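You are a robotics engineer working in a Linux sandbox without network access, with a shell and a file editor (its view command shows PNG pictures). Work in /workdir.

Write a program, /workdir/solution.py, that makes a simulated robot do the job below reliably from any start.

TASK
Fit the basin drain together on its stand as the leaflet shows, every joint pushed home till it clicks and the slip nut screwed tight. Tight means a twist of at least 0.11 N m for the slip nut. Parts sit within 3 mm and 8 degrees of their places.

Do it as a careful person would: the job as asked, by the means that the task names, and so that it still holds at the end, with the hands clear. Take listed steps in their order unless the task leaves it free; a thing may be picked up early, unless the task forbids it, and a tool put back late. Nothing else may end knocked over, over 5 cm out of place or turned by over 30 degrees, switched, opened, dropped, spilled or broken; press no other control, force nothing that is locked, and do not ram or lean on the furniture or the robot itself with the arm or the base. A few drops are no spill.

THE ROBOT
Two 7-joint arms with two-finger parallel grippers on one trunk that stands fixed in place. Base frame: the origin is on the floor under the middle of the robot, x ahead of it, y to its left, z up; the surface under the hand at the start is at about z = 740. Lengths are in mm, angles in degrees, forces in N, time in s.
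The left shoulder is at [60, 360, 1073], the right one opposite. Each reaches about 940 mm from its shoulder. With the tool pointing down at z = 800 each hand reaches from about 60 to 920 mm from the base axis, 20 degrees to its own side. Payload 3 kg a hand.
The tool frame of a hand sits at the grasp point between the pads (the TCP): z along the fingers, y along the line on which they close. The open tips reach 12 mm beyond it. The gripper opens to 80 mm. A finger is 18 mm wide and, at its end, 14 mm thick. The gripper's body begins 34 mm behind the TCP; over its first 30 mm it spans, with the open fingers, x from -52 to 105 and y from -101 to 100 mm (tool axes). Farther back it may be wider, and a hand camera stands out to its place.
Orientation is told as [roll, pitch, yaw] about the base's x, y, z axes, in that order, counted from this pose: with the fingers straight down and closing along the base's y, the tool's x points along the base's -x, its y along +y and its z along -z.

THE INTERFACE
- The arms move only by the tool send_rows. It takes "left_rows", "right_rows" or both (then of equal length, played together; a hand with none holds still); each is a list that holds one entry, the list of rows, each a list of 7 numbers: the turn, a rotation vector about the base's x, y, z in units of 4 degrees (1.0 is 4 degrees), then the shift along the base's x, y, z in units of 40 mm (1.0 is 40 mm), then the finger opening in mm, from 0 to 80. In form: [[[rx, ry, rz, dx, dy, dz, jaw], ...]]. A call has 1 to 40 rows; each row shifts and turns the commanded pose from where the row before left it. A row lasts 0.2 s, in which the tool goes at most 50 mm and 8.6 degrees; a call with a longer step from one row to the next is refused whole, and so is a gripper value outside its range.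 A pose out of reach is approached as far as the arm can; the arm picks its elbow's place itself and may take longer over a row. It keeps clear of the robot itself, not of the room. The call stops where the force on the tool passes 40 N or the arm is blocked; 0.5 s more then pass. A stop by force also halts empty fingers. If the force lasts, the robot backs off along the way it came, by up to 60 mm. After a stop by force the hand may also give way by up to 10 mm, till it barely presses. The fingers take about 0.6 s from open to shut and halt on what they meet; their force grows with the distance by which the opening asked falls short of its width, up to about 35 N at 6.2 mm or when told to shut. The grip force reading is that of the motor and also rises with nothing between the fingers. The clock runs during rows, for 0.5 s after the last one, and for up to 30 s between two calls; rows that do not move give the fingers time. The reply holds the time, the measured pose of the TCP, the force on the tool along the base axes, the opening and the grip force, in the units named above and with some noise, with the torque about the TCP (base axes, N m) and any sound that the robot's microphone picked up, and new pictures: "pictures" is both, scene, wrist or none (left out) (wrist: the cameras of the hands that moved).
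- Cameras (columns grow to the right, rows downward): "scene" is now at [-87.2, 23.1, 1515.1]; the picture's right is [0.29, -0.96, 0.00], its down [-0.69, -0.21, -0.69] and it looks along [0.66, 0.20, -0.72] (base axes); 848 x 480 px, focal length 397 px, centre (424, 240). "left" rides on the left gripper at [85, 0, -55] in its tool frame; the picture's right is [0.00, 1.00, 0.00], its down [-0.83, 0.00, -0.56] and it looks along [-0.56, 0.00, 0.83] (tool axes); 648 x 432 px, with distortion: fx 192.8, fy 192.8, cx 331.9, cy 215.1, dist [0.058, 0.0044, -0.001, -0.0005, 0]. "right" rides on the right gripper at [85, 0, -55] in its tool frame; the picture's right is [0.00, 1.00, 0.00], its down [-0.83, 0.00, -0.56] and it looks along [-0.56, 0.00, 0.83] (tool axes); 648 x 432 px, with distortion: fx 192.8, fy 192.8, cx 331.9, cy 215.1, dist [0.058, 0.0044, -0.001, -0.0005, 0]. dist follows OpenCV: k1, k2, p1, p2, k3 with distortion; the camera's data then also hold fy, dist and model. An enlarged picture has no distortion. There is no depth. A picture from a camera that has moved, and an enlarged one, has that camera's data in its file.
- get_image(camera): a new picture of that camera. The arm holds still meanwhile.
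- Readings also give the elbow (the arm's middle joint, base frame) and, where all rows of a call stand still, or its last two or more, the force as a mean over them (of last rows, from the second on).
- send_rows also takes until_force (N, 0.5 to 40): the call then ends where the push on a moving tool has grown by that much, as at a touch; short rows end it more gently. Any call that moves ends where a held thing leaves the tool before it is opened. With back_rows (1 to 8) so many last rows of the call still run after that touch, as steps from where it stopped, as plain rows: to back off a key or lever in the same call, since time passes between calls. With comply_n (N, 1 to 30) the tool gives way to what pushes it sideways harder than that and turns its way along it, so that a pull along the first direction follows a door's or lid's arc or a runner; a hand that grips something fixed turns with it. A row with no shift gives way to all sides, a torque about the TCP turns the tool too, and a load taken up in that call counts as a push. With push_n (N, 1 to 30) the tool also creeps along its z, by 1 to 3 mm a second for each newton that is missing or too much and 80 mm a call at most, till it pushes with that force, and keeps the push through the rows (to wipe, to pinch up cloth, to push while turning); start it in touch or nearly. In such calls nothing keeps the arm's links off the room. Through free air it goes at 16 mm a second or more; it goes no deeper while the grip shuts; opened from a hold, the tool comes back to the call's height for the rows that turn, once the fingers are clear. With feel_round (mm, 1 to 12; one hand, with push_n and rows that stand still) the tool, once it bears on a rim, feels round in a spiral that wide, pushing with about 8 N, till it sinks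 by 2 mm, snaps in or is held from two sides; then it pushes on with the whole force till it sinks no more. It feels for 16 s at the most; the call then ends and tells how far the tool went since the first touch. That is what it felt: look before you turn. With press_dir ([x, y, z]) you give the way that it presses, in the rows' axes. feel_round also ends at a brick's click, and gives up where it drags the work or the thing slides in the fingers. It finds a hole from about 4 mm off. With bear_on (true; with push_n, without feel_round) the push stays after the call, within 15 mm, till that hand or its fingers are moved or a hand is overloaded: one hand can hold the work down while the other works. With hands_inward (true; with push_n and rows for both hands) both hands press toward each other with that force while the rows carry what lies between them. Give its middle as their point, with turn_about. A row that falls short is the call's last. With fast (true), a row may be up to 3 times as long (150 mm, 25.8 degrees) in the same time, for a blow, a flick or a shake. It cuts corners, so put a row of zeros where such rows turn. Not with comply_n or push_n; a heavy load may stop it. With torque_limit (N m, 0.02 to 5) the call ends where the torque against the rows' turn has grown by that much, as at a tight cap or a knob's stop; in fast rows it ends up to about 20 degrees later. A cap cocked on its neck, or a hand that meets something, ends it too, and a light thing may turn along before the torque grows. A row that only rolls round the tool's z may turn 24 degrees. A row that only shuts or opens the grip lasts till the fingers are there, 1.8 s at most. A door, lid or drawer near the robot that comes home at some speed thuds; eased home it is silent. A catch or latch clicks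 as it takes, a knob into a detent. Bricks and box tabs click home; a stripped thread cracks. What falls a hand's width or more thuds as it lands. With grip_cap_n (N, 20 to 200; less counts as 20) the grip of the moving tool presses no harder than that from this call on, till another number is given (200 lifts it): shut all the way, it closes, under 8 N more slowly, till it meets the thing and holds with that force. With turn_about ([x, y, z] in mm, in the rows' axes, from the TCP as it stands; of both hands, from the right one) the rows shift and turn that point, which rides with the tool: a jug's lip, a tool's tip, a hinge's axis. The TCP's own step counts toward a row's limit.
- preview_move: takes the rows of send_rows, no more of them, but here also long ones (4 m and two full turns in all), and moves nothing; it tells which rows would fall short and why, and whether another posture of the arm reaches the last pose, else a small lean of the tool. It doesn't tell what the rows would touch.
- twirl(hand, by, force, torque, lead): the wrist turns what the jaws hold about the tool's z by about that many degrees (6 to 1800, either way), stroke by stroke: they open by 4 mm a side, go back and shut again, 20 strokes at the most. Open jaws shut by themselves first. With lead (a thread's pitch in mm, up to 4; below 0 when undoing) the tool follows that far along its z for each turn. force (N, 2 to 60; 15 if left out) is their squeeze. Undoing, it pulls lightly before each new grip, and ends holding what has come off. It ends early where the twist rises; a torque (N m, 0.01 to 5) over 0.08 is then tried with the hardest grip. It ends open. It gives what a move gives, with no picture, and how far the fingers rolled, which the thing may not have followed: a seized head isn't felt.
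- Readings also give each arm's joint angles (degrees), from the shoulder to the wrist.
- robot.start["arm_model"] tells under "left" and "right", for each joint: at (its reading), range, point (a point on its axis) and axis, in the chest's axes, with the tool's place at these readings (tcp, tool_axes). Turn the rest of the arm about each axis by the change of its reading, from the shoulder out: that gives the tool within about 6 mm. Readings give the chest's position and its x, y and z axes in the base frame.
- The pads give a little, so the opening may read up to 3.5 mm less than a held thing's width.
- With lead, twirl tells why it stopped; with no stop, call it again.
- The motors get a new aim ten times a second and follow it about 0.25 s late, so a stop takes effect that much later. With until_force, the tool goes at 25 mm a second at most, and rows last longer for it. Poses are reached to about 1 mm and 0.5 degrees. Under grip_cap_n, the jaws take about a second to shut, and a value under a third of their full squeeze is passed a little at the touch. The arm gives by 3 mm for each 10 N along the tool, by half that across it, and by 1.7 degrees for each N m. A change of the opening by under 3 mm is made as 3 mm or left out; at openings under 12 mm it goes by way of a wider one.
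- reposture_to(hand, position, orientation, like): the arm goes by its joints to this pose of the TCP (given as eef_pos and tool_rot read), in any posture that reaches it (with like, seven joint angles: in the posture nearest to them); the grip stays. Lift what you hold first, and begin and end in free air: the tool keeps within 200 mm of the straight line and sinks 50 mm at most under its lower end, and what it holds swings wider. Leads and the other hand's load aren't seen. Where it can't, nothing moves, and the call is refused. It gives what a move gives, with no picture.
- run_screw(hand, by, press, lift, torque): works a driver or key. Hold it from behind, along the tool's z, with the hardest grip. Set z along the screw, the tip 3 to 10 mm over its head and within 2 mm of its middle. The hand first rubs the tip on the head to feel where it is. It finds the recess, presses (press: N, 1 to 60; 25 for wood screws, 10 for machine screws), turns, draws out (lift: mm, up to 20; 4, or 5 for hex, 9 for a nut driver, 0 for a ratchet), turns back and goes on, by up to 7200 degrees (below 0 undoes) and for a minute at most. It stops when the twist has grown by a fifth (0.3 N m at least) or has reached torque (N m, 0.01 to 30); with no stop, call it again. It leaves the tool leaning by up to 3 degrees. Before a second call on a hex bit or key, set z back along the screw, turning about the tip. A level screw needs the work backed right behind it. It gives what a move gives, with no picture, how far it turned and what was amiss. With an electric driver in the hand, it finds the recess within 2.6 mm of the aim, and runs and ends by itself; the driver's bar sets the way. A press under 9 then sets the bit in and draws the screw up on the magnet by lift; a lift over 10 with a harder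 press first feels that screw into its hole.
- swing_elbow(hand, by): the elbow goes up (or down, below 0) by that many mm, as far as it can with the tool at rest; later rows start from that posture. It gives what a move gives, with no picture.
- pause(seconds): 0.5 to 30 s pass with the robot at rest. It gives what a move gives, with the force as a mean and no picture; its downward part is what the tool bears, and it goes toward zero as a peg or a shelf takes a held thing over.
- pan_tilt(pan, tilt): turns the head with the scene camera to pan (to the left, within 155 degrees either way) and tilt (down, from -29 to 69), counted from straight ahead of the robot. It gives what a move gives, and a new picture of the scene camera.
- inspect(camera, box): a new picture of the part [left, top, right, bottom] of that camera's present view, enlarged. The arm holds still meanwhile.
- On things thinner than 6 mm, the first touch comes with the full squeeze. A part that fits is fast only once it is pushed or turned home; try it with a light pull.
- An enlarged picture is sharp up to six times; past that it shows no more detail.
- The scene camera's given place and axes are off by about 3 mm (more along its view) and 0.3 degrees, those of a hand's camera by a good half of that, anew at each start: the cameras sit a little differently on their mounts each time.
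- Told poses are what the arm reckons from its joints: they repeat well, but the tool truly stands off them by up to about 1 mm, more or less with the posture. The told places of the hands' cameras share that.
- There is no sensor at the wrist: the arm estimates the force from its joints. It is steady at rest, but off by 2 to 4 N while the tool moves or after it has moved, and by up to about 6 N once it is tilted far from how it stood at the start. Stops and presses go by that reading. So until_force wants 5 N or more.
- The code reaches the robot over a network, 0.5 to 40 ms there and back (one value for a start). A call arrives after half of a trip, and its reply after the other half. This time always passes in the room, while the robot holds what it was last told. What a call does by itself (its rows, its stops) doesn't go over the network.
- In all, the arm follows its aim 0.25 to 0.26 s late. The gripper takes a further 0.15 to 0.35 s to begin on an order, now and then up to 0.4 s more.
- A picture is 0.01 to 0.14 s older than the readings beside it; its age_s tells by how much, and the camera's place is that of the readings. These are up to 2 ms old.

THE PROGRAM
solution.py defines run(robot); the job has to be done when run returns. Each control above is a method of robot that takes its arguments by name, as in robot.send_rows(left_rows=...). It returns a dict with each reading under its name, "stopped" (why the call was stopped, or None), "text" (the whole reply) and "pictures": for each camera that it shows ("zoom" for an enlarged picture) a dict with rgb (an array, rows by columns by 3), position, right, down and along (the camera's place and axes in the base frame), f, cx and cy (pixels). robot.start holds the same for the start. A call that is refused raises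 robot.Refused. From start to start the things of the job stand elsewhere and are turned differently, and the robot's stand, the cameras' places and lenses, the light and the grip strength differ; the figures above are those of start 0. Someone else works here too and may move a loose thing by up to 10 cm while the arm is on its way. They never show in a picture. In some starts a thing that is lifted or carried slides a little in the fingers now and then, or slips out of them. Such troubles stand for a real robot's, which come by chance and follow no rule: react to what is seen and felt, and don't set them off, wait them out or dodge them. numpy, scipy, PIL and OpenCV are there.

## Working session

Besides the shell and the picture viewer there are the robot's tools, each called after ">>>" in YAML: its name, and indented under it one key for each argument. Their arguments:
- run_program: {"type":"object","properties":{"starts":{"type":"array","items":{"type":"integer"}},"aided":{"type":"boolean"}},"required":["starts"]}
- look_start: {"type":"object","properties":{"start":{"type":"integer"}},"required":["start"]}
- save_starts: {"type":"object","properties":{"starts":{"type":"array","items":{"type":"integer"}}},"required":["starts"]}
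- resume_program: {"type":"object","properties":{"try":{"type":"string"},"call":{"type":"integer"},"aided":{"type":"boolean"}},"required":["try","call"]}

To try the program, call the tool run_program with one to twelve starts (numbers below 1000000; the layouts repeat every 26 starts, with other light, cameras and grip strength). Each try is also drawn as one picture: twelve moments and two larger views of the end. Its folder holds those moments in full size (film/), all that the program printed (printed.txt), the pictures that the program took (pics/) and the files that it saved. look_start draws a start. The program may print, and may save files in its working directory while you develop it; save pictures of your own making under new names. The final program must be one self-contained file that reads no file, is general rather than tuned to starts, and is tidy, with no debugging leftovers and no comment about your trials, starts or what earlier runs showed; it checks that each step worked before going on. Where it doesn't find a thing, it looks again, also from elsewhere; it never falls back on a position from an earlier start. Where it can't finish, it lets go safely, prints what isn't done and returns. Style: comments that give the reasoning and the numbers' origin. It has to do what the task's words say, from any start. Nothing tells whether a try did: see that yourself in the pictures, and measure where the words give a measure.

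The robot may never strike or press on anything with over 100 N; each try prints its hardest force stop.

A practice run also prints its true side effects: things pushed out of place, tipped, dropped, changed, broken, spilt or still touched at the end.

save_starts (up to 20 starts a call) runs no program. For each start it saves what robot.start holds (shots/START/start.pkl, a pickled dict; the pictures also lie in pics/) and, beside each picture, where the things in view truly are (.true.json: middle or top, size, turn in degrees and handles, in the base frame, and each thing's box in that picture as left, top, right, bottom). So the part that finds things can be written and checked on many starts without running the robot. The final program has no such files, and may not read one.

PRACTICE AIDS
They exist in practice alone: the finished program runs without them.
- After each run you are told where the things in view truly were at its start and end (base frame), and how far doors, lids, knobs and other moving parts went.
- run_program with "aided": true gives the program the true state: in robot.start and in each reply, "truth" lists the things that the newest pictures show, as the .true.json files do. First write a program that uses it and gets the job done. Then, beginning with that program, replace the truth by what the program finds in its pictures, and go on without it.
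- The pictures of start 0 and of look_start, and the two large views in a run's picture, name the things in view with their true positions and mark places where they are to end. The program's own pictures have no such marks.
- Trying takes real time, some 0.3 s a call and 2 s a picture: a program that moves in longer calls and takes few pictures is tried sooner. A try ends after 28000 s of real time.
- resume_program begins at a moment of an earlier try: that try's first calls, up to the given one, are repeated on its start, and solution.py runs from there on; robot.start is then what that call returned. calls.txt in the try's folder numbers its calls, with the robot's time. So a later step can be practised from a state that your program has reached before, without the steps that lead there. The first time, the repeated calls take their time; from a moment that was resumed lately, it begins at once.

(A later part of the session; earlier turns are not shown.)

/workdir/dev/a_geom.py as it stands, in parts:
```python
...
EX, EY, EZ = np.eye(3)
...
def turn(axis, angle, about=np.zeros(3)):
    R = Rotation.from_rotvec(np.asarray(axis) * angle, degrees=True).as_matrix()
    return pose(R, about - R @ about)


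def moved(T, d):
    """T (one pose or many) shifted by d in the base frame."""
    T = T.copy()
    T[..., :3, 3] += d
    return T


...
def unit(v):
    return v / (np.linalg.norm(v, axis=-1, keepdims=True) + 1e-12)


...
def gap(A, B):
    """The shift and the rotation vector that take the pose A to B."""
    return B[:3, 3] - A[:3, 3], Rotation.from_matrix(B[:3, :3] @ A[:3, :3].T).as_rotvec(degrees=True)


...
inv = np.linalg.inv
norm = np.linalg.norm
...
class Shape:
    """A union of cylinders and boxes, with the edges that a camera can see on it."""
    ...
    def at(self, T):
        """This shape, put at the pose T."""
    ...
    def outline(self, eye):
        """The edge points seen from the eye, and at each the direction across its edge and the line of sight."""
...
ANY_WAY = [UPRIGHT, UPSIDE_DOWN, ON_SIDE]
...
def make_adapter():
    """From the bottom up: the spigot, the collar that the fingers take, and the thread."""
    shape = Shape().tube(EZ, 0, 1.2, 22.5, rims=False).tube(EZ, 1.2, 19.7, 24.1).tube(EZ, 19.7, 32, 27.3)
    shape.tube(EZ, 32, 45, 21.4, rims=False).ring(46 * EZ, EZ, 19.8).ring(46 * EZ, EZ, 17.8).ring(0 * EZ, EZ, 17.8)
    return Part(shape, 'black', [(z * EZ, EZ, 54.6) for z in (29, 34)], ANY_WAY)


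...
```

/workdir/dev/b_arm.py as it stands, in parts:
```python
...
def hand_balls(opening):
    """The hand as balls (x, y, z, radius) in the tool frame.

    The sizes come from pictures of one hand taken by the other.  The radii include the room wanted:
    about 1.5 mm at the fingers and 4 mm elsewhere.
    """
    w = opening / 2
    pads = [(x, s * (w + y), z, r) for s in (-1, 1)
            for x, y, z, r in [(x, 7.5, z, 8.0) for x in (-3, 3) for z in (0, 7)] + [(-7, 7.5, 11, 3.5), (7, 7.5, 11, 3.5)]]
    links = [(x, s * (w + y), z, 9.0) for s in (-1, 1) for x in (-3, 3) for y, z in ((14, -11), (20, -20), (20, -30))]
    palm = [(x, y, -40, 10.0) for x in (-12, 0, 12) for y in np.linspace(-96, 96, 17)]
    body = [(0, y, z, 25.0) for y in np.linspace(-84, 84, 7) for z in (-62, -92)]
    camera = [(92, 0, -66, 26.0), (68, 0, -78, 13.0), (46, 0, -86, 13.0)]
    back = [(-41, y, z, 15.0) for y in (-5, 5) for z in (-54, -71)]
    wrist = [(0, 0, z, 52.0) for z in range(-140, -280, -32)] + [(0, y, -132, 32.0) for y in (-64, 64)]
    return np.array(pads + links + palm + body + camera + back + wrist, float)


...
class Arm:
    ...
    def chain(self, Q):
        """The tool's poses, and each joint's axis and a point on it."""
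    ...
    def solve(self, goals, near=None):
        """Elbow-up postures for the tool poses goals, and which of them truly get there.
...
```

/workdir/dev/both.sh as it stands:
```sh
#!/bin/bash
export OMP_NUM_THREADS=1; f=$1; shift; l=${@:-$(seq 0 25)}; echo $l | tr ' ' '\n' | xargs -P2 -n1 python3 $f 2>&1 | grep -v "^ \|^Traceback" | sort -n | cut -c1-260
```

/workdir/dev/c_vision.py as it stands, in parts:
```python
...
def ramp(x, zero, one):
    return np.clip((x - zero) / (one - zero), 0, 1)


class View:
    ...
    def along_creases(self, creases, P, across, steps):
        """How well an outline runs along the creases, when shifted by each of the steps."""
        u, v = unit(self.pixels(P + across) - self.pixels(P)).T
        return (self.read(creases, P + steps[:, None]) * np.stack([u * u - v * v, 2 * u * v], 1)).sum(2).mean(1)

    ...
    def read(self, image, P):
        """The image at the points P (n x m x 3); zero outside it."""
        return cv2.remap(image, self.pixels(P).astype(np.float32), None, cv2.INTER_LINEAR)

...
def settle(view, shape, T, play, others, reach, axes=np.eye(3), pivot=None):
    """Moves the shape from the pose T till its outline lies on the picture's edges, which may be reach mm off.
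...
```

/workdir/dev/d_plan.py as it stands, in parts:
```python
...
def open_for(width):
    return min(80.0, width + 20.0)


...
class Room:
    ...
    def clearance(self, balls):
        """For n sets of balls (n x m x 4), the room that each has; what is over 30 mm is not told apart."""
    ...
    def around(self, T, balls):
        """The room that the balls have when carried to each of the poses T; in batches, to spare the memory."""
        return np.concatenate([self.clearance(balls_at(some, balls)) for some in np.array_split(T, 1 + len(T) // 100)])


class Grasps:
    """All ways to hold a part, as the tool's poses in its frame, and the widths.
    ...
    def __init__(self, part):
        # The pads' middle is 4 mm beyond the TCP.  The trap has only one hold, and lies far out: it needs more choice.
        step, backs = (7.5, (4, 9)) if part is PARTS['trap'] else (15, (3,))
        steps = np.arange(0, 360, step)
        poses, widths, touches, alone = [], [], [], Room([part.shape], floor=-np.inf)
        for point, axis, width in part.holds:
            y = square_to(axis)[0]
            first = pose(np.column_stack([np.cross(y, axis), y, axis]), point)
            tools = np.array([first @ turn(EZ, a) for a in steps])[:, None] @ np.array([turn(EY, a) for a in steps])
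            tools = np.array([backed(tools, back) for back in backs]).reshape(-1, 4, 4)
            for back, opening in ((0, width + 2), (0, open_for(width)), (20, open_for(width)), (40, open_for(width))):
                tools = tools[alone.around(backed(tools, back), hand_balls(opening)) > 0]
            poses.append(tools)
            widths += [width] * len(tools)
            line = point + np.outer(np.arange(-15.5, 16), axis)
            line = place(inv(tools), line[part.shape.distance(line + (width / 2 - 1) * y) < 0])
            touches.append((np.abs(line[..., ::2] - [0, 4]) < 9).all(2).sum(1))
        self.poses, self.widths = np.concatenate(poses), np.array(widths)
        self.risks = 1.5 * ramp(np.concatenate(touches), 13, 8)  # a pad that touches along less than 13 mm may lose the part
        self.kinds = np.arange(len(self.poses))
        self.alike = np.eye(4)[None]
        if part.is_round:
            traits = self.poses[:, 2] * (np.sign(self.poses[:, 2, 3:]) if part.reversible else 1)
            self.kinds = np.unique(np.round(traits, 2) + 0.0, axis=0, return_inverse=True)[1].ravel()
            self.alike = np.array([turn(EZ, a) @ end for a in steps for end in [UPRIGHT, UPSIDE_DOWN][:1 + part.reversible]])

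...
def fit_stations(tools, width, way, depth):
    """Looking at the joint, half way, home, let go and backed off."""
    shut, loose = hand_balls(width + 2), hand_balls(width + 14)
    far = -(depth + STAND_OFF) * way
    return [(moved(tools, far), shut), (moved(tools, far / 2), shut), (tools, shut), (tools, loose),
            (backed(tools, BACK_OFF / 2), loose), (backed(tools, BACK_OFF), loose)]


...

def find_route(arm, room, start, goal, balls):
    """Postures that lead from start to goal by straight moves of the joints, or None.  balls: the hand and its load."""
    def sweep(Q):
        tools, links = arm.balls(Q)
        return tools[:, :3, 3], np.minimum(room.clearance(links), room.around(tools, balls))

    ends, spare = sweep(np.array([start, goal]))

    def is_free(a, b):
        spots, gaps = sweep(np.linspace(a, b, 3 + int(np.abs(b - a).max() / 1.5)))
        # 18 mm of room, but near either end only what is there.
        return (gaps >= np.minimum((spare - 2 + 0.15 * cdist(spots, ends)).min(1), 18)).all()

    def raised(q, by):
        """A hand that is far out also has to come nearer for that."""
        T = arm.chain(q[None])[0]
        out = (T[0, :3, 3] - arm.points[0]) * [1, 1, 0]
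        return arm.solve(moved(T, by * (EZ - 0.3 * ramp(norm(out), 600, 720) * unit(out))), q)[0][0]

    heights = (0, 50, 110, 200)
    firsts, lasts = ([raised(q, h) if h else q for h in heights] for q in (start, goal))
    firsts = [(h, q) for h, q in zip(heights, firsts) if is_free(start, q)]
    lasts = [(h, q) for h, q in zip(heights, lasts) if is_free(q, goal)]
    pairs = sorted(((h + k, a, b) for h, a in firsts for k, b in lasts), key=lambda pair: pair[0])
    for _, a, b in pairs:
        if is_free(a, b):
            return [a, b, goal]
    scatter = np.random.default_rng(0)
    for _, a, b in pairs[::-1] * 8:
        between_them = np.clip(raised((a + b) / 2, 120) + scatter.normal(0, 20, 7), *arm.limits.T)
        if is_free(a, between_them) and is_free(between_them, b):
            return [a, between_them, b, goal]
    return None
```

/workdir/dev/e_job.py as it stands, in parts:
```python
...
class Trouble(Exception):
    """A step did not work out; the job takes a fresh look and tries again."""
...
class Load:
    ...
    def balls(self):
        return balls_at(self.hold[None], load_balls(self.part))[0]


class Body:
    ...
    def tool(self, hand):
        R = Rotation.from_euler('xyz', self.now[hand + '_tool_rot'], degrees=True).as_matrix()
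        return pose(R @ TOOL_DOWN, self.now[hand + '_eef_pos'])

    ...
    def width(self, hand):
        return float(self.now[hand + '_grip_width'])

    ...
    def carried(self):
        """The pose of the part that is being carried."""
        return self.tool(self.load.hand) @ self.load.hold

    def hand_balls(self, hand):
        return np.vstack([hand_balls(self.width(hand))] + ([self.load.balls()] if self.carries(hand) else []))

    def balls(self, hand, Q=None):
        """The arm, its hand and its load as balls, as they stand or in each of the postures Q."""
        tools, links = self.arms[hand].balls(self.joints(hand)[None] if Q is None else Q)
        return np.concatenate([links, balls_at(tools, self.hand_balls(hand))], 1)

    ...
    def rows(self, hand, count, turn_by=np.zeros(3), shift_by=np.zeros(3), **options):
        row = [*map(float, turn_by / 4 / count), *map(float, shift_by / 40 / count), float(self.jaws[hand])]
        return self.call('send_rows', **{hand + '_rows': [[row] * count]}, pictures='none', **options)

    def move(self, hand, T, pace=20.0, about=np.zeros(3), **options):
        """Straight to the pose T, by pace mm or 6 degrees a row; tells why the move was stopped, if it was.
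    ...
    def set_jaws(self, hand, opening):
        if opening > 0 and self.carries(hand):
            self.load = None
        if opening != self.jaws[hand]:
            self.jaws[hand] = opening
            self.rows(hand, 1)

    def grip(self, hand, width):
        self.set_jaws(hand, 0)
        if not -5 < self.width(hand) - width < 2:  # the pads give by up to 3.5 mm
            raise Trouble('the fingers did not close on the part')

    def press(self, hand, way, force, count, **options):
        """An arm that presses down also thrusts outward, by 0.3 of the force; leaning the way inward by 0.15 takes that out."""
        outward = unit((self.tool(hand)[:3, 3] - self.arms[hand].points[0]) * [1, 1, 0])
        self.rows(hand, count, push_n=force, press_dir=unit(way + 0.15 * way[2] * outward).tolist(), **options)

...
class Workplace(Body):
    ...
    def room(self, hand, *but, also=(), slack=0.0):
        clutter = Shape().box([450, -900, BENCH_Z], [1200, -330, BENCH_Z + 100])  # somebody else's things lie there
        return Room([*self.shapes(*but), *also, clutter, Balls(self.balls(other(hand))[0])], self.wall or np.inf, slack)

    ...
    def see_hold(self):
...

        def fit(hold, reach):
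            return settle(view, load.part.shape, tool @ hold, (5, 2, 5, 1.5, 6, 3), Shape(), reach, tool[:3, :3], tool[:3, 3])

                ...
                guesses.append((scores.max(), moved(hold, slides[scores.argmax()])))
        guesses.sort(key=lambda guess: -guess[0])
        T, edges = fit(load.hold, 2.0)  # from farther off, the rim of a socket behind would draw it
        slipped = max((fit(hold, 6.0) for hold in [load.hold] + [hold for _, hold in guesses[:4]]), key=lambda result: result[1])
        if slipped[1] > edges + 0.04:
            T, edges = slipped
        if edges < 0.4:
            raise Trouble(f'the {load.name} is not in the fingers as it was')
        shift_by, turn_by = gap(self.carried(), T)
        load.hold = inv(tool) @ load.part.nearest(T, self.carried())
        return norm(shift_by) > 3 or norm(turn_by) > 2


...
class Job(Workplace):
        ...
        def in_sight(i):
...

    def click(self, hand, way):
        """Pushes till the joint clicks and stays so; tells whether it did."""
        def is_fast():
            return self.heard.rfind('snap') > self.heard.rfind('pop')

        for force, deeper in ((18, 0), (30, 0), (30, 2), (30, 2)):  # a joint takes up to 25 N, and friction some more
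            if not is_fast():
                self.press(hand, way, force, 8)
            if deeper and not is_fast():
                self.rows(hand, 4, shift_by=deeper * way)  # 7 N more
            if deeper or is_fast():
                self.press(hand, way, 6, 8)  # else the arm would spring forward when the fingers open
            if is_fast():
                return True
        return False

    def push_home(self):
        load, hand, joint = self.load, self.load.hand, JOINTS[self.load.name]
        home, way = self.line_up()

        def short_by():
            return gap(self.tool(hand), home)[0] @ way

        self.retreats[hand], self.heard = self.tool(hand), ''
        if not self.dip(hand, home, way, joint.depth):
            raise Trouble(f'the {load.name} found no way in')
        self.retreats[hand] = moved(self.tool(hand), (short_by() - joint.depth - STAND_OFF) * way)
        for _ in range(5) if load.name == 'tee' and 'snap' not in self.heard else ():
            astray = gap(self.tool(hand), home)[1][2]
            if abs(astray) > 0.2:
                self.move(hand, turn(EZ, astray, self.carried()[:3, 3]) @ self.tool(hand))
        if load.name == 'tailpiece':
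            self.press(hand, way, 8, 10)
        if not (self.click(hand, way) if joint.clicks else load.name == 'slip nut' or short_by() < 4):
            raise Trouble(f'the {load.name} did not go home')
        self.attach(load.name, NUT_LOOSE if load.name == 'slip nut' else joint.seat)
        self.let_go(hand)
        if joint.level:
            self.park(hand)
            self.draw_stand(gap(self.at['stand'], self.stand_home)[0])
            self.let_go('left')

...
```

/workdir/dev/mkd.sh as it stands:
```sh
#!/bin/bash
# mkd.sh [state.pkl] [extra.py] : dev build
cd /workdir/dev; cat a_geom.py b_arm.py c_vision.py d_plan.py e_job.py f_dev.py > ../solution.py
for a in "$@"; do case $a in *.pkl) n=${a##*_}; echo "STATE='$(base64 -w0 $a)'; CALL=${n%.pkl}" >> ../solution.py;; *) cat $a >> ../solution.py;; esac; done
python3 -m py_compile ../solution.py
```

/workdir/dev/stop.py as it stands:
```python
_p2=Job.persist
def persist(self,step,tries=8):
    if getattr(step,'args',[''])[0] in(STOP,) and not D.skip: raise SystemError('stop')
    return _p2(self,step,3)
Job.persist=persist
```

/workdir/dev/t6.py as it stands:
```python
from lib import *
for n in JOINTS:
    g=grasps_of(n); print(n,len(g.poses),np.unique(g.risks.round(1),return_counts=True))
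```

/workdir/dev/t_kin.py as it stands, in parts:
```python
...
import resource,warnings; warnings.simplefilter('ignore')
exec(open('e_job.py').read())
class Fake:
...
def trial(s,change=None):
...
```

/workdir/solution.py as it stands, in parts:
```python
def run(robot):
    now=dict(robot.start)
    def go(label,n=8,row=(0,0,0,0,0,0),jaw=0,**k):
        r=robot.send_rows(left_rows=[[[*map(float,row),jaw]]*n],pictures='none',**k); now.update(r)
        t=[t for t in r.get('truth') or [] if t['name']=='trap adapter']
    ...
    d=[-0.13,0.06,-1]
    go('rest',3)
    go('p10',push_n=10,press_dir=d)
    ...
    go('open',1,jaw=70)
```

View /workdir/dev/m.png

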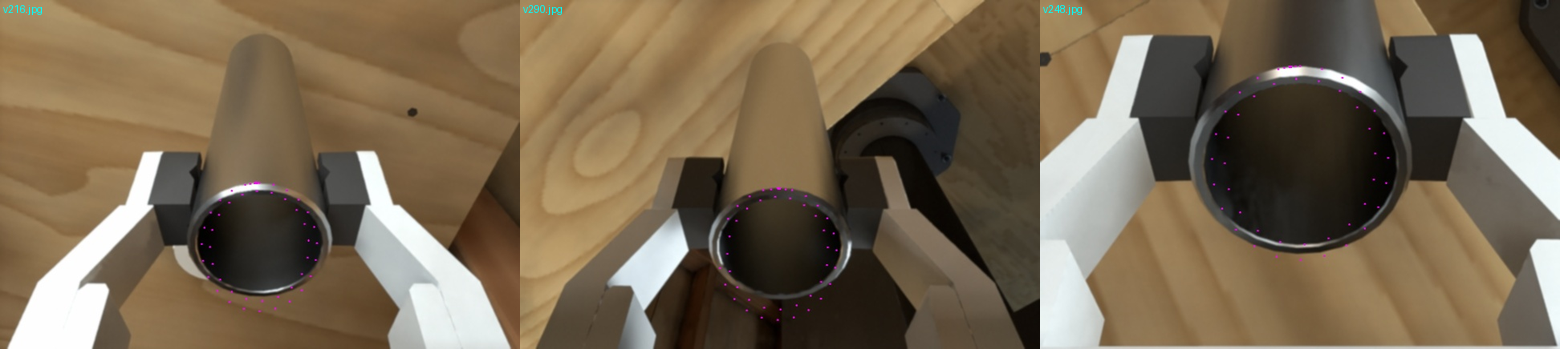

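```bash
cd /workdir/dev; cat > ed.py <<'E'
def sub(f,a,b,n=1):
    s=open(f).read(); assert s.count(a)>=1,(f,a); open(f,'w').write(s.replace(a,b,n))
def span(f,a,b,new):
    s=open(f).read(); i=s.index(a); j=s.index(b,i+1); open(f,'w').write(s[:i]+new+s[j:])
E
python3 - <<'E'
from ed import *
sub('a_geom.py','''"""From the bottom up: the spigot, the collar that the fingers take, and the thread."""''','''"""From the bottom up: the spigot, the collar and the thread."""''')
sub('a_geom.py',"[(z * EZ, EZ, 54.6) for z in (29, 34)], ANY_WAY)","[(z * EZ, EZ, 54.6) for z in (29.5, 31.5)] + [(z * EZ, EZ, 42.8) for z in (43.5, 45.5)], ANY_WAY)")
sub('b_arm.py','''    links = [(x, s''','''    pads += [(x, s * (w + 1.5), 12.5, 1.5) for s in (-1, 1) for x in (-6, 0, 6)]  # their sharp inner edges
    links = [(x, s''')
sub('d_plan.py',"shut, loose = hand_balls(width + 2), hand_balls(width + 14)","shut, loose = hand_balls(width - 1), hand_balls(width + 14)")
sub('d_plan.py',"""            for back, opening in ((0, width + 2), (0, open_for(width)),""","""            for back, opening in ((0, width + 2), (0, open_for(width)),""")
span('e_job.py',"        def fit(hold, reach):","        shift_by, turn_by = gap(self.carried(), T)",'''        def in_sight(T):
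            return view.outline(load.part.shape.at(T), Shape())

        def fit(hold, reach):
            """Far from the old hold it has to fit better; and it gains nothing by showing little of the part."""
            T, edges = settle(view, load.part.shape, tool @ hold, (5, 2, 5, 1.5, 6, 3), Shape(), reach, tool[:3, :3], tool[:3, 3])
            edges *= min(len(in_sight(T)[0]) / (0.8 * len(in_sight(self.carried())[0]) + 1), 1)
            return edges - 0.04 * (reach > 2) - 0.002 * norm(gap(self.carried(), T)[1]), edges, T

        creases, guesses = view.creases(tool[:3, 3]), []
        slides = np.mgrid[-24:25:3.0, 0:1, -24:25:3.0].reshape(3, -1).T
        for angle in range(-60, 61, 4):
            hold = turn(EY, angle) @ load.hold
            P, across = in_sight(tool @ hold)
            if len(P):
                scores = view.along_creases(creases, P[::2], across[::2], slides @ tool[:3, :3].T) * np.sqrt(len(P))
                guesses.append((scores.max(), moved(hold, slides[scores.argmax()])))
        guesses.sort(key=lambda guess: -guess[0])
        # The old hold is tried with a short reach too: with a long one, the rim of a socket behind may draw it.
        fits = [fit(load.hold, 2), fit(load.hold, 6)] + [fit(hold, 6) for _, hold in guesses[:4]]
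        _, edges, T = max(fits, key=lambda result: result[0])
        if edges < 0.4:
            raise Trouble(f'the {load.name} is not in the fingers as it was')
''')
span('e_job.py',"    def click(self","    def push_home(self):",'''    def click(self, way):
        """Pushes till the joint clicks and stays so; tells whether it did."""
        load, hand = self.load, self.load.hand

        def is_fast():
            return self.heard.rfind('snap') > self.heard.rfind('pop')

        for attempt in range(3):
            if attempt:  # let go, the part finds the socket's line; and taken higher, the fingertips can't be what bears
                self.set_jaws(hand, self.width(hand) + 8)
                self.move(hand, moved(self.tool(hand), -2 * way))
                self.grip(hand, load.width)
                self.load, load.hold = load, inv(self.tool(hand)) @ moved(self.tool(hand) @ load.hold, 2 * way)
            for force in (18, 30, 30):  # a joint takes up to 25 N, and friction some more
                if not is_fast():
                    self.press(hand, way, force, 8)
            if attempt and not is_fast():
                self.rows(hand, 4, shift_by=2 * way)  # up to 7 N more
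            self.press(hand, way, 5, 8)  # else the arm would spring forward when the fingers open
            if is_fast():
                return True
        return False

''')
sub('e_job.py',"self.click(hand, way) if","self.click(way) if")
E
python3 t6.py; ./both.sh t_kin.py
```

```text
medium pipe 1728 (array([0.]), array([1728]))
tee 1139 (array([0. , 0.3, 0.6]), array([936, 117,  86]))
long pipe 1728 (array([0.]), array([1728]))
trap 2554 (array([0.]), array([2554]))
adapter 1272 (array([-0. ,  0.3,  0.6,  0.9,  1.2,  1.5]), array([312, 192, 192, 288, 144, 144]))
tailpiece 1392 (array([0.]), array([1392]))
slip nut 1152 (array([0. , 0.3, 0.6, 0.9]), array([288, 336, 384, 144]))
short pipe 1440 (array([0.]), array([1440]))
cap 1152 (array([0.]), array([1152]))
0 med:l tee:l> tee:l lon:r tra:r ada:r tai:l sli:l str:r60 sho:l cap:l slid0 226 calls 28s 159MB
1 med:l tee:l> tee:l lon:r d35 d35 tra:l> tra:r d35 d35 ada:l tai:l sli:l str:l60 sho:l cap:l slid0 245 calls 34s 148MB
2 med:l tee:l> tee:l lon:r tra:r ada:r tai:l sli:l str:r60 sho:l cap:l slid0 222 calls 30s 157MB
3 med:l tee:l> tee:l lon:r tra:r ada:r tai:l sli:l str:r60 sho:l cap:l slid0 220 calls 27s 157MB
4 med:l tee:l> tee:r> tee:l lon:r tra:r ada:l tai:l sli:l str:r60 sho:l cap:l slid0 242 calls 31s 157MB
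5 med:l tee:l> tee:l> tee:l lon:r tra:r ada:l tai:l sli:l str:r60 sho:l cap:l slid0 241 calls 32s 159MB
6 med:l tee:l> tee:l> tee:l lon:r tra:r ada:r tai:l sli:l str:r60 sho:l cap:l slid0 243 calls 31s 154MB
7 med:l tee:l> tee:l lon:r tra:r d35 d35 ada:l tai:l sli:l str:r60 sho:l cap:l slid0 226 calls 30s 156MB
8 med:l tee:l> tee:l lon:r tra:r ada:r tai:l sli:l str:r60 sho:l cap:l slid0 225 calls 28s 136MB
9 med:l tee:l> tee:l> tee:l lon:r tra:r ada:l tai:l sli:l str:r60 sho:l cap:l slid0 240 calls 31s 153MB
10 med:l tee:l> tee:l lon:r tra:NONE tra:NONE drag:('right', [-70.0, -0.0, -0.0]) tra:r ada:l tai:l sli:l str:l60 sho:l cap:l slid0 236 calls 41s 152MB
11 med:l tee:l> tee:l lon:r tra:r> tra:r ada:l tai:l sli:l str:l60 sho:l cap:l slid0 236 calls 36s 145MB
12 med:l tee:l> tee:l> tee:l lon:r tra:r> tra:r <<no free way for the arm>> ada:r tai:l sli:l str:r45 sho:l cap:l slid0 257 calls 37s 151MB
13 med:l tee:l lon:r tra:r ada:r tai:l sli:l str:r60 sho:l cap:l slid0 211 calls 24s 151MB
14 med:l tee:l> tee:l lon:r tra:r> tra:r ada:r tai:l sli:l str:l60 sho:l cap:l slid0 241 calls 32s 147MB
15 med:l tee:l> tee:l lon:r tra:r> tra:r <<no free way for the arm>> ada:l tai:l sli:l str:r60 sho:l cap:l slid0 242 calls 37s 157MB
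16 med:l tee:l> tee:l lon:r d35 d35 tra:r d70 d70 ada:r tai:l sli:l str:r60 sho:l cap:l slid0 226 calls 26s 138MB
17 med:l tee:l> tee:l lon:r tra:r> tra:r ada:l tai:l sli:l str:r45 sho:l cap:l slid0 228 calls 33s 153MB
18 med:l tee:l lon:r tra:r ada:l tai:l sli:l str:r60 sho:l cap:l slid0 211 calls 28s 153MB
19 med:l tee:l> tee:l lon:r tra:r> tra:r ada:r tai:l sli:l str:r45 sho:l cap:l slid0 238 calls 35s 152MB
20 med:l tee:l lon:r tra:r d35 d35 ada:l tai:l sli:l str:l60 sho:l cap:l slid0 213 calls 33s 153MB
21 med:l tee:l> tee:l lon:r tra:r ada:l tai:l sli:l str:l60 sho:l cap:l slid0 227 calls 30s 152MB
22 med:l tee:l> tee:l lon:r tra:r> tra:r ada:r tai:l sli:l str:r60 sho:l cap:l slid0 233 calls 37s 156MB
23 med:l tee:l lon:r tra:r d35 d35 ada:l tai:l sli:l str:r60 sho:l cap:l slid0 214 calls 32s 138MB
24 med:l tee:l> tee:l> tee:l lon:r tra:r> tra:r ada:r tai:l sli:l str:r60 sho:l cap:l slid0 251 calls 38s 156MB
25 med:l tee:l> tee:l lon:r tra:r d70 d70 ada:l <<no free way for the arm>> tai:l sli:l str:r60 sho:l cap:l slid0 220 calls 27s 156MB
```

```bash
cd /workdir/dev; cat > d1.py <<'E'
from t_kin import *
import traceback
_fr=find_route
def fr(arm,room,start,goal,balls):
    r=_fr(arm,room,start,goal,balls)
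    if r is None:
        print([f.name for f in traceback.extract_stack()][-5:]); print(start.round(),goal.round())
        T,l=arm.balls(np.array([start,goal])); print(T[:,:3,3],T[:,:3,2],room.clearance(l),room.around(T,balls))
    return r
import t_kin; t_kin.find_route=fr
trial(int(sys.argv[1]))
E
(python3 d1.py 12 > o1.txt 2>&1 &  python3 d1.py 25 > o2.txt 2>&1; wait); cat o1.txt o2.txt
```

```text
['fit', 'push_home', 'park', 'travel', 'fr']
[ 52.  56. -17.  71. -85.  32.  29.] [  4. -30.  -0. 137.   0.  73.   4.]
[[ 735.46  153.42  911.78]
 [ 450.   -330.   1150.  ]] [[ 0.92 -0.03 -0.38]
 [ 0.    0.   -1.  ]] [24.12 30.  ] [29.81 30.  ]
12 med:l tee:l> tee:l> tee:l lon:r tra:r> tra:r <<no free way for the arm>> ada:r tai:l sli:l str:r45 sho:l cap:l slid0 257 calls 43s 153MB
['persist', 'fit', 'bring', 'travel', 'fr']
[ 15.  35.  -0. 109.  -0.  36.  45.] [24. 52. -0. 53. -0. 75. 54.]
[[668.  200.  812.5]
 [775.   47.5 971.6]] [[-0.  0. -1.]
 [-0.  0. -1.]] [30. 30.] [15.01 30.  ]
25 med:l tee:l> tee:l lon:r tra:r d70 d70 ada:l <<no free way for the arm>> tai:l sli:l str:r60 sho:l cap:l slid0 220 calls 32s 157MB
```

```bash
cd /workdir/dev; python3 - <<'E'
from ed import *
s=open('d_plan.py').read(); i=s.index("def find_route(")
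s=s[:i]+'''def find_route(arm, room, start, goal, balls):
    """Postures that lead from start to goal by straight moves of the joints, or None.  balls: the hand and its load."""
    def sweep(Q):
        tools, links = arm.balls(Q)
        return tools[:, :3, 3], np.minimum(room.clearance(links), room.around(tools, balls))

    ends, spare = sweep(np.array([start, goal]))

    def is_free(a, b):
        spots, gaps = sweep(np.linspace(a, b, 3 + int(np.abs(b - a).max() / 1.5)))
        # The room wanted, but near either end only what is there.
        return (gaps >= np.minimum((spare - 2 + wanted / 120 * cdist(spots, ends)).min(1), wanted)).all()

    def ways_out(q):
        """Postures that the arm gets to freely from q, each with a cost; straight up is cheapest."""
        T = arm.chain(q[None])[0][0]
        out = (T[:3, 3] - arm.points[0]) * [1, 1, 0]
        up = EZ - 0.3 * ramp(norm(out), 600, 720) * unit(out)  # a hand that is far out also has to come nearer
        steps = [by * up for by in (50, 110, 200)]
        steps += [by * way + height * up for way in (-T[:3, 2], -EX, EX, -EY, EY) for by, height in ((70, 70), (160, 30))]
        postures = arm.solve(np.array([moved(T, step) for step in steps]), q)[0]
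        return [(0, q)] + [(step[2] + 3 * norm(step[:2]), p) for step, p in zip(steps, postures) if is_free(q, p)]

    scatter = np.random.default_rng(0)
    for wanted in (18, 8):
        if is_free(start, goal):
            return [goal]
        lasts = ways_out(goal)
        pairs = sorted(((h + k, a, b) for h, a in ways_out(start) for k, b in lasts), key=lambda pair: pair[0])
        for _, a, b in pairs:
            if is_free(a, b):
                return [a, b, goal]
        for _ in range(150):
            _, a, b = pairs[scatter.integers(len(pairs))]
            detour = np.clip((a + b) / 2 + scatter.normal(0, 20, 7) - 15 * np.eye(7)[1], *arm.limits.T)  # the shoulder raised
            if is_free(a, detour) and is_free(detour, b):
                return [a, detour, b, goal]
    return None
'''
open('d_plan.py','w').write(s)
E
./both.sh t_kin.py 12 15 25 1
```

```text
1 med:l tee:l> tee:l lon:r d35 d35 tra:l> tra:r d35 d35 ada:l tai:l sli:l str:l60 sho:l cap:l slid0 242 calls 36s 148MB
12 med:l tee:l> tee:l> tee:l lon:r tra:r> tra:r ada:r tai:l sli:l str:r45 sho:l cap:l slid0 254 calls 35s 150MB
15 med:l tee:l> tee:l lon:r tra:r> tra:r ada:l tai:l sli:l str:r60 sho:l cap:l slid0 242 calls 36s 156MB
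25 med:l tee:l> tee:l lon:r tra:r d70 d70 ada:l tai:l sli:l str:r60 sho:l cap:l slid0 228 calls 24s 156MB
```

```bash
cd /workdir/dev; ./mkd.sh; echo "TRIES=5" >> ../solution.py
```

```text
(no output)
```

>>> run_program:
  starts: [5,6,7,8,10,12,14,17,19,22,53,68]
  aided: true

```text
start 5: the program ran to its end; ended at 776 s after 454 calls; force stops 0; side effects: none; picture: runs/029_start5/film.png
truly, at the start (base frame, mm): drain stand middle [735.0, 180.0, 763.0], turned -84.0 degrees; chrome tailpiece middle [775.0, 403.0, 795.0], turned 110.0 degrees; medium drain pipe middle [594.0, 553.0, 764.0], turned -174.0 degrees; sanitary tee middle [703.0, 490.0, 768.0], turned 96.0 degrees; long drain pipe middle [584.0, -119.0, 764.0], turned 33.0 degrees; drain trap middle [730.0, -130.0, 769.0], turned -178.0 degrees; trap adapter middle [590.0, 191.0, 763.0], turned -56.0 degrees; slip nut middle [591.0, 326.0, 748.0], turned -67.0 degrees; short drain pipe middle [596.0, 52.0, 764.0], turned 76.0 degrees; test cap middle [695.0, 621.0, 750.0], turned -13.0 degrees
truly, at the end (base frame, mm): drain stand middle [736.0, 184.0, 763.0], turned -84.0 degrees; chrome tailpiece middle [749.0, 43.0, 910.0], turned 35.0 degrees; medium drain pipe middle [725.0, 286.0, 807.0], turned -86.0 degrees; sanitary tee middle [727.0, 269.0, 882.0], turned -84.0 degrees; long drain pipe middle [734.0, 192.0, 889.0], turned -174.0 degrees; drain trap middle [745.0, 88.0, 839.0], turned 99.0 degrees; trap adapter middle [750.0, 43.0, 872.0], turned 69.0 degrees; slip nut middle [750.0, 43.0, 891.0], turned -60.0 degrees; short drain pipe middle [725.0, 286.0, 948.0], turned 80.0 degrees; test cap middle [725.0, 286.0, 971.0], turned -37.0 degrees
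12 the fingers did not close on the part

start 6: the program ran to its end; ended at 883 s after 497 calls; force stops 0; side effects: none; picture: runs/029_start6/film.png
truly, at the start (base frame, mm): drain stand middle [743.0, 175.0, 763.0], turned -94.0 degrees; chrome tailpiece middle [750.0, 483.0, 795.0], turned -68.0 degrees; medium drain pipe middle [597.0, 305.0, 764.0], turned 35.0 degrees; sanitary tee middle [864.0, 442.0, 768.0], turned 87.0 degrees; long drain pipe middle [572.0, 58.0, 764.0], turned 29.0 degrees; drain trap middle [746.0, -111.0, 769.0], turned 171.0 degrees; trap adapter middle [599.0, 173.0, 763.0], turned -102.0 degrees; slip nut middle [656.0, 407.0, 748.0], turned 84.0 degrees; short drain pipe middle [576.0, -42.0, 764.0], turned 43.0 degrees; test cap middle [562.0, 443.0, 750.0], turned -141.0 degrees
truly, at the end (base frame, mm): drain stand middle [754.0, 177.0, 763.0], turned -97.0 degrees; chrome tailpiece middle [735.0, 36.0, 910.0], turned 96.0 degrees; medium drain pipe middle [766.0, 278.0, 807.0], turned 83.0 degrees; sanitary tee middle [764.0, 262.0, 882.0], turned -97.0 degrees; long drain pipe middle [754.0, 185.0, 889.0], turned 173.0 degrees; drain trap middle [742.0, 81.0, 839.0], turned 5.0 degrees; trap adapter middle [736.0, 36.0, 872.0], turned -48.0 degrees; slip nut middle [736.0, 36.0, 891.0], turned 2.0 degrees; short drain pipe middle [766.0, 278.0, 948.0], turned 83.0 degrees; test cap middle [766.0, 278.0, 971.0], turned -180.0 degrees
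174 the hand met something on its way

start 7: the program ran to its end; ended at 886 s after 514 calls; force stops 0; side effects: none; picture: runs/029_start7/film.png
truly, at the start (base frame, mm): drain stand middle [725.0, 187.0, 763.0], turned -90.0 degrees; chrome tailpiece middle [610.0, 631.0, 795.0], turned 22.0 degrees; medium drain pipe middle [630.0, 517.0, 764.0], turned 122.0 degrees; sanitary tee middle [785.0, 426.0, 768.0], turned 9.0 degrees; long drain pipe middle [574.0, 25.0, 764.0], turned -31.0 degrees; drain trap middle [731.0, -119.0, 769.0], turned -166.0 degrees; trap adapter middle [590.0, 290.0, 763.0], turned 39.0 degrees; slip nut middle [594.0, 377.0, 748.0], turned -80.0 degrees; short drain pipe middle [593.0, 165.0, 764.0], turned -63.0 degrees; test cap middle [775.0, 562.0, 750.0], turned -31.0 degrees
truly, at the end (base frame, mm): 
431 the fingers did not close on the part

start 8: the program ran to its end; ended at 696 s after 409 calls; force stops 0; side effects: none; picture: runs/029_start8/film.png
truly, at the start (base frame, mm): drain stand middle [725.0, 188.0, 763.0], turned -90.0 degrees; chrome tailpiece middle [741.0, 400.0, 795.0], turned 176.0 degrees; medium drain pipe middle [606.0, 362.0, 764.0], turned -33.0 degrees; sanitary tee middle [831.0, 389.0, 768.0], turned 173.0 degrees; long drain pipe middle [573.0, -89.0, 764.0], turned 170.0 degrees; drain trap middle [740.0, -127.0, 769.0], turned -162.0 degrees; trap adapter middle [607.0, 256.0, 763.0], turned -92.0 degrees; slip nut middle [653.0, 517.0, 748.0], turned -69.0 degrees; short drain pipe middle [598.0, 74.0, 764.0], turned 69.0 degrees; test cap middle [843.0, 501.0, 750.0], turned -84.0 degrees
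truly, at the end (base frame, mm):

start 10: the program ran to its end; ended at 419 s after 216 calls; force stops 0; side effects: none; picture: runs/029_start10/film.png
truly, at the start (base frame, mm): drain stand middle [768.0, 233.0, 763.0], turned -97.0 degrees; chrome tailpiece middle [769.0, 465.0, 795.0], turned -137.0 degrees; medium drain pipe middle [548.0, 551.0, 764.0], turned 56.0 degrees; sanitary tee middle [665.0, 503.0, 768.0], turned 2.0 degrees; long drain pipe middle [622.0, 15.0, 764.0], turned -20.0 degrees; drain trap middle [791.0, -81.0, 769.0], turned 160.0 degrees; trap adapter middle [571.0, 256.0, 763.0], turned 143.0 degrees; slip nut middle [855.0, 532.0, 748.0], turned 113.0 degrees; short drain pipe middle [593.0, 163.0, 764.0], turned 166.0 degrees; test cap middle [624.0, 650.0, 750.0], turned 28.0 degrees
truly, at the end (base frame, mm): drain stand middle [770.0, 243.0, 763.0], turned -96.0 degrees; chrome tailpiece middle [769.0, 465.0, 795.0], turned -137.0 degrees; medium drain pipe middle [781.0, 345.0, 807.0], turned -98.0 degrees; sanitary tee middle [780.0, 328.0, 882.0], turned -97.0 degrees; long drain pipe middle [787.0, 118.0, 783.0], turned 0.0 degrees; drain trap middle [791.0, -81.0, 769.0], turned 160.0 degrees; trap adapter middle [571.0, 256.0, 763.0], turned 143.0 degrees; slip nut middle [855.0, 532.0, 748.0], turned 113.0 degrees; short drain pipe middle [593.0, 163.0, 764.0], turned 166.0 degrees; test cap middle [624.0, 650.0, 750.0], turned 28.0 degrees; lead plug middle [617.0, -429.0, 746.0], turned -90.0 degrees; lead plug middle [578.0, -479.0, 746.0], turned -90.0 degrees
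Stopped, as no way to take the long pipe.  Not done: fit the long pipe; fit the trap; fit the adapter; fit the tailpiece; fit the slip nut; tighten the slip nut; fit the short pipe; fit the cap
48 the part slipped out of the fingers; 77 the fingers did not close on the part; 199 the fingers did not close on the part; 208 no way to take the long pipe; 210 no way to take the long pipe; 212 no

start 12: the program ran to its end; ended at 755 s after 422 calls; force stops 0; side effects: none; picture: runs/029_start12/film.png
truly, at the start (base frame, mm): drain stand middle [791.0, 182.0, 763.0], turned -92.0 degrees; chrome tailpiece middle [726.0, 545.0, 795.0], turned 174.0 degrees; medium drain pipe middle [667.0, 262.0, 764.0], turned 64.0 degrees; sanitary tee middle [812.0, 450.0, 768.0], turned 85.0 degrees; long drain pipe middle [665.0, -114.0, 764.0], turned -72.0 degrees; drain trap middle [837.0, -118.0, 769.0], turned -157.0 degrees; trap adapter middle [650.0, 3.0, 763.0], turned 123.0 degrees; slip nut middle [676.0, 430.0, 748.0], turned -129.0 degrees; short drain pipe middle [640.0, 159.0, 764.0], turned 109.0 degrees; test cap middle [634.0, 550.0, 750.0], turned 31.0 degrees; lead plug middle [667.0, -480.0, 746.0], turned -90.0 degrees; lead plug middle [628.0, -530.0, 746.0], turned -90.0 degrees; lead plug middle [745.0, -480.0, 746.0], turned -90.0 degrees; lead plug middle [706.0, -530.0, 746.0], turned -90.0 degrees
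truly, at the end (base frame, mm): drain stand middle [801.0, 190.0, 763.0], turned -94.0 degrees; chrome tailpiece middle [791.0, 49.0, 910.0], turned 118.0 degrees; medium drain pipe middle [808.0, 292.0, 807.0], turned 116.0 degrees; sanitary tee middle [807.0, 275.0, 882.0], turned -94.0 degrees; long drain pipe middle [802.0, 198.0, 889.0], turned 176.0 degrees; drain trap middle [796.0, 93.0, 839.0], turned -1.0 degrees; trap adapter middle [792.0, 49.0, 872.0], turned -150.0 degrees; slip nut middle [791.0, 49.0, 891.0], turned 170.0 degrees; short drain pipe middle [808.0, 292.0, 948.0], turned 101.0 degrees; test cap middle [808.0, 292.0, 971.0], turned -77.0 degrees
135 reposture_to was refused: it found no way there; nothing moved

start 14: the program ran to its end; ended at 507 s after 337 calls; force stops 0; side effects: none; picture: runs/029_start14/film.png
truly, at the start (base frame, mm): drain stand middle [805.0, 219.0, 763.0], turned -103.0 degrees; chrome tailpiece middle [697.0, 507.0, 795.0], turned 91.0 degrees; medium drain pipe middle [595.0, 420.0, 764.0], turned 117.0 degrees; sanitary tee middle [806.0, 543.0, 768.0], turned -76.0 degrees; long drain pipe middle [621.0, 8.0, 790.0], turned -99.0 degrees; drain trap middle [781.0, -105.0, 769.0], turned -180.0 degrees; trap adapter middle [647.0, 212.0, 763.0], turned -99.0 degrees; slip nut middle [651.0, 327.0, 748.0], turned 114.0 degrees; short drain pipe middle [652.0, 101.0, 764.0], turned 163.0 degrees; test cap middle [661.0, 616.0, 750.0], turned 166.0 degrees
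truly, at the end (base frame, mm): 
Stopped, as no way to take the long pipe.  Not done: fit the long pipe; fit the trap; fit the adapter; fit the tailpiece; fit the slip nut; tighten the slip nut; fit the short pipe; fit the cap
148 the long pipe does not keep still in the fingers; 250 the long pipe found no way in; 324 the fingers did not close on the part; 333 no way to take the long pipe; 335 no way to take the long pipe

start 17: the program ran to its end; ended at 370 s after 227 calls; force stops 0; side effects: none; picture: runs/029_start17/film.png
truly, at the start (base frame, mm): drain stand middle [774.0, 184.0, 763.0], turned -72.0 degrees; chrome tailpiece middle [843.0, 485.0, 795.0], turned 1.0 degrees; medium drain pipe middle [602.0, 331.0, 778.0], turned -108.0 degrees; sanitary tee middle [711.0, 468.0, 768.0], turned -152.0 degrees; long drain pipe middle [579.0, -39.0, 764.0], turned -50.0 degrees; drain trap middle [767.0, -113.0, 769.0], turned 161.0 degrees; trap adapter middle [590.0, 221.0, 763.0], turned -37.0 degrees; slip nut middle [592.0, 446.0, 748.0], turned 145.0 degrees; short drain pipe middle [600.0, 101.0, 764.0], turned 122.0 degrees; test cap middle [751.0, 636.0, 750.0], turned -45.0 degrees; lead plug middle [617.0, -479.0, 746.0], turned -90.0 degrees; lead plug middle [695.0, -479.0, 746.0], turned -90.0 degrees
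truly, at the end (base frame, mm): drain stand middle [771.0, 189.0, 763.0], turned -72.0 degrees; chrome tailpiece middle [843.0, 485.0, 795.0], turned 1.0 degrees; medium drain pipe middle [739.0, 287.0, 807.0], turned 15.0 degrees; sanitary tee middle [744.0, 271.0, 882.0], turned -73.0 degrees; long drain pipe middle [899.0, 201.0, 764.0], turned 21.0 degrees; drain trap middle [767.0, -113.0, 769.0], turned 161.0 degrees; trap adapter middle [590.0, 221.0, 763.0], turned -37.0 degrees; slip nut middle [592.0, 446.0, 748.0], turned 145.0 degrees; short drain pipe middle [600.0, 101.0, 764.0], turned 122.0 degrees; test cap middle [751.0, 636.0, 750.0], turned -45.0 degrees
Stopped, as the long pipe is nowhere to be seen.  Not done: fit the long pipe; fit the trap; fit the adapter; fit the tailpiece; fit the slip nut; tighten the slip nut; fit the short pipe; fit the cap
165 the fingers did not close on the part; 183 the long pipe is nowhere to be seen; 194 the long pipe is nowhere to be seen; 205 the long pipe is nowhere to be seen; 216 the long pipe is nowhere to be

start 19: the program ran to its end; ended at 299 s after 125 calls; force stops 0; side effects: none; picture: runs/029_start19/film.png
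truly, at the start (base frame, mm): drain stand middle [742.0, 227.0, 763.0], turned -80.0 degrees; chrome tailpiece middle [593.0, 559.0, 795.0], turned -57.0 degrees; medium drain pipe middle [577.0, 362.0, 764.0], turned 0.0 degrees; sanitary tee middle [835.0, 577.0, 768.0], turned 105.0 degrees; long drain pipe middle [561.0, -30.0, 764.0], turned -155.0 degrees; drain trap middle [810.0, -135.0, 769.0], turned -156.0 degrees; trap adapter middle [590.0, 247.0, 763.0], turned -79.0 degrees; slip nut middle [605.0, 486.0, 748.0], turned -152.0 degrees; short drain pipe middle [580.0, 150.0, 764.0], turned 131.0 degrees; test cap middle [700.0, 517.0, 750.0], turned 133.0 degrees
truly, at the end (base frame, mm): drain stand middle [742.0, 229.0, 763.0], turned -80.0 degrees; chrome tailpiece middle [593.0, 559.0, 795.0], turned -57.0 degrees; medium drain pipe middle [725.0, 330.0, 807.0], turned 69.0 degrees; sanitary tee middle [728.0, 314.0, 882.0], turned -80.0 degrees; long drain pipe middle [761.0, 125.0, 783.0], turned -2.0 degrees; drain trap middle [810.0, -135.0, 769.0], turned -156.0 degrees; trap adapter middle [590.0, 247.0, 763.0], turned -79.0 degrees; slip nut middle [605.0, 486.0, 748.0], turned -152.0 degrees; short drain pipe middle [580.0, 150.0, 764.0], turned 131.0 degrees; test cap middle [700.0, 517.0, 750.0], turned 133.0 degrees
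Stopped, as no way to take the long pipe.  Not done: fit the long pipe; fit the trap; fit the adapter; fit the tailpiece; fit the slip nut; tighten the slip nut; fit the short pipe; fit the cap
108 the fingers did not close on the part; 117 no way to take the long pipe; 119 no way to take the long pipe; 121 no way to take the long pipe; 123 no way to take the long pipe

start 22: the program ran to its end; ended at 751 s after 424 calls; force stops 1, the hardest at 40 N; side effects: none; picture: runs/029_start22/film.png
truly, at the start (base frame, mm): drain stand middle [752.0, 182.0, 763.0], turned -86.0 degrees; chrome tailpiece middle [753.0, 563.0, 795.0], turned 144.0 degrees; medium drain pipe middle [578.0, 344.0, 764.0], turned 59.0 degrees; sanitary tee middle [777.0, 446.0, 768.0], turned 14.0 degrees; long drain pipe middle [570.0, -19.0, 764.0], turned 11.0 degrees; drain trap middle [782.0, -128.0, 769.0], turned 157.0 degrees; trap adapter middle [605.0, 231.0, 763.0], turned -50.0 degrees; slip nut middle [614.0, 567.0, 748.0], turned -94.0 degrees; short drain pipe middle [626.0, 61.0, 769.0], turned -108.0 degrees; test cap middle [626.0, 431.0, 750.0], turned -9.0 degrees
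truly, at the end (base frame, mm): drain stand middle [756.0, 187.0, 763.0], turned -88.0 degrees; chrome tailpiece middle [762.0, 46.0, 910.0], turned -79.0 degrees; medium drain pipe middle [752.0, 290.0, 807.0], turned -102.0 degrees; sanitary tee middle [753.0, 273.0, 882.0], turned -88.0 degrees; long drain pipe middle [756.0, 196.0, 889.0], turned -178.0 degrees; drain trap middle [760.0, 91.0, 839.0], turned 175.0 degrees; trap adapter middle [762.0, 46.0, 872.0], turned -4.0 degrees; slip nut middle [762.0, 46.0, 891.0], turned -120.0 degrees; short drain pipe middle [752.0, 290.0, 948.0], turned -148.0 degrees; test cap middle [752.0, 290.0, 971.0], turned 127.0 degrees

start 53: the program ran to its end; ended at 108 s after 72 calls; force stops 0; side effects: none; picture: runs/029_start53/film.png
truly, at the start (base frame, mm): drain stand middle [754.0, 287.0, 763.0], turned -84.0 degrees; chrome tailpiece middle [588.0, 522.0, 795.0], turned 72.0 degrees; medium drain pipe middle [693.0, 536.0, 764.0], turned -23.0 degrees; sanitary tee middle [808.0, 553.0, 768.0], turned -36.0 degrees; long drain pipe middle [582.0, 30.0, 764.0], turned -136.0 degrees; drain trap middle [774.0, -23.0, 769.0], turned -175.0 degrees; trap adapter middle [571.0, 360.0, 763.0], turned -67.0 degrees; slip nut middle [654.0, 679.0, 748.0], turned -38.0 degrees; short drain pipe middle [577.0, 166.0, 764.0], turned 102.0 degrees
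truly, at the end (base frame, mm): drain stand middle [754.0, 287.0, 763.0], turned -84.0 degrees; chrome tailpiece middle [588.0, 522.0, 795.0], turned 72.0 degrees; medium drain pipe middle [584.0, -203.0, 764.0], turned -1.0 degrees; sanitary tee middle [808.0, 553.0, 768.0], turned -36.0 degrees; long drain pipe middle [582.0, 30.0, 764.0], turned -136.0 degrees; drain trap middle [774.0, -23.0, 769.0], turned -175.0 degrees; trap adapter middle [571.0, 360.0, 763.0], turned -67.0 degrees; slip nut middle [654.0, 679.0, 748.0], turned -38.0 degrees; short drain pipe middle [577.0, 166.0, 764.0], turned 102.0 degrees; test cap middle [766.0, 724.0, 750.0], turned 80.0 degrees; lead plug middle [578.0, -429.0, 746.0], turned -90.0 degrees; lead plug middle [617.0, -379.0, 746.0], turned -90.0 degrees
Stopped, as the stand is not where it was.  Not done: fit the medium pipe; fit the tee; fit the long pipe; fit the trap; fit the adapter; fit the tailpiece; fit the slip nut; tighten the slip nut; fit the short pipe; fit the cap
19 the stand is not where it was; 28 the stand is not where it was; 37 the stand is not where it was; 46 the stand is not where it was; 56 the stand is not where it was

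start 68: the program ran to its end; ended at 617 s after 425 calls; force stops 0; side effects: none; picture: runs/029_start68/film.png
truly, at the start (base frame, mm): drain stand middle [823.0, 185.0, 763.0], turned -82.0 degrees; chrome tailpiece middle [888.0, 616.0, 795.0], turned 35.0 degrees; medium drain pipe middle [672.0, 340.0, 764.0], turned -67.0 degrees; sanitary tee middle [800.0, 477.0, 768.0], turned -122.0 degrees; long drain pipe middle [608.0, 24.0, 764.0], turned 52.0 degrees; drain trap middle [758.0, -139.0, 769.0], turned 177.0 degrees; trap adapter middle [688.0, 244.0, 763.0], turned -99.0 degrees; slip nut middle [762.0, 635.0, 748.0], turned -137.0 degrees; short drain pipe middle [667.0, 150.0, 764.0], turned -138.0 degrees; test cap middle [670.0, 439.0, 750.0], turned 134.0 degrees
truly, at the end (base frame, mm): drain stand middle [823.0, 185.0, 763.0], turned -82.0 degrees; chrome tailpiece middle [888.0, 616.0, 795.0], turned 35.0 degrees; medium drain pipe middle [608.0, -214.0, 764.0], turned 178.0 degrees; sanitary tee middle [800.0, 477.0, 768.0], turned -122.0 degrees; long drain pipe middle [608.0, 24.0, 764.0], turned 52.0 degrees; drain trap middle [758.0, -139.0, 769.0], turned 177.0 degrees; trap adapter middle [688.0, 244.0, 763.0], turned -99.0 degrees; slip nut middle [762.0, 635.0, 748.0], turned -137.0 degrees; short drain pipe middle [667.0, 150.0, 764.0], turned -138.0 degrees; test cap middle [670.0, 439.0, 750.0], turned 134.0 degrees
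Stopped, as the medium pipe found no way in.  Not done: fit the medium pipe; fit the tee; fit the long pipe; fit the trap; fit the adapter; fit the tailpiece; fit the slip nut; tighten the slip nut; fit the short pipe; fit the cap
83 the medium pipe found no way in; 166 the medium pipe found no way in; 251 the medium pipe found no way in; 335 the medium pipe found no way in; 409 the medium pipe found no way in
```

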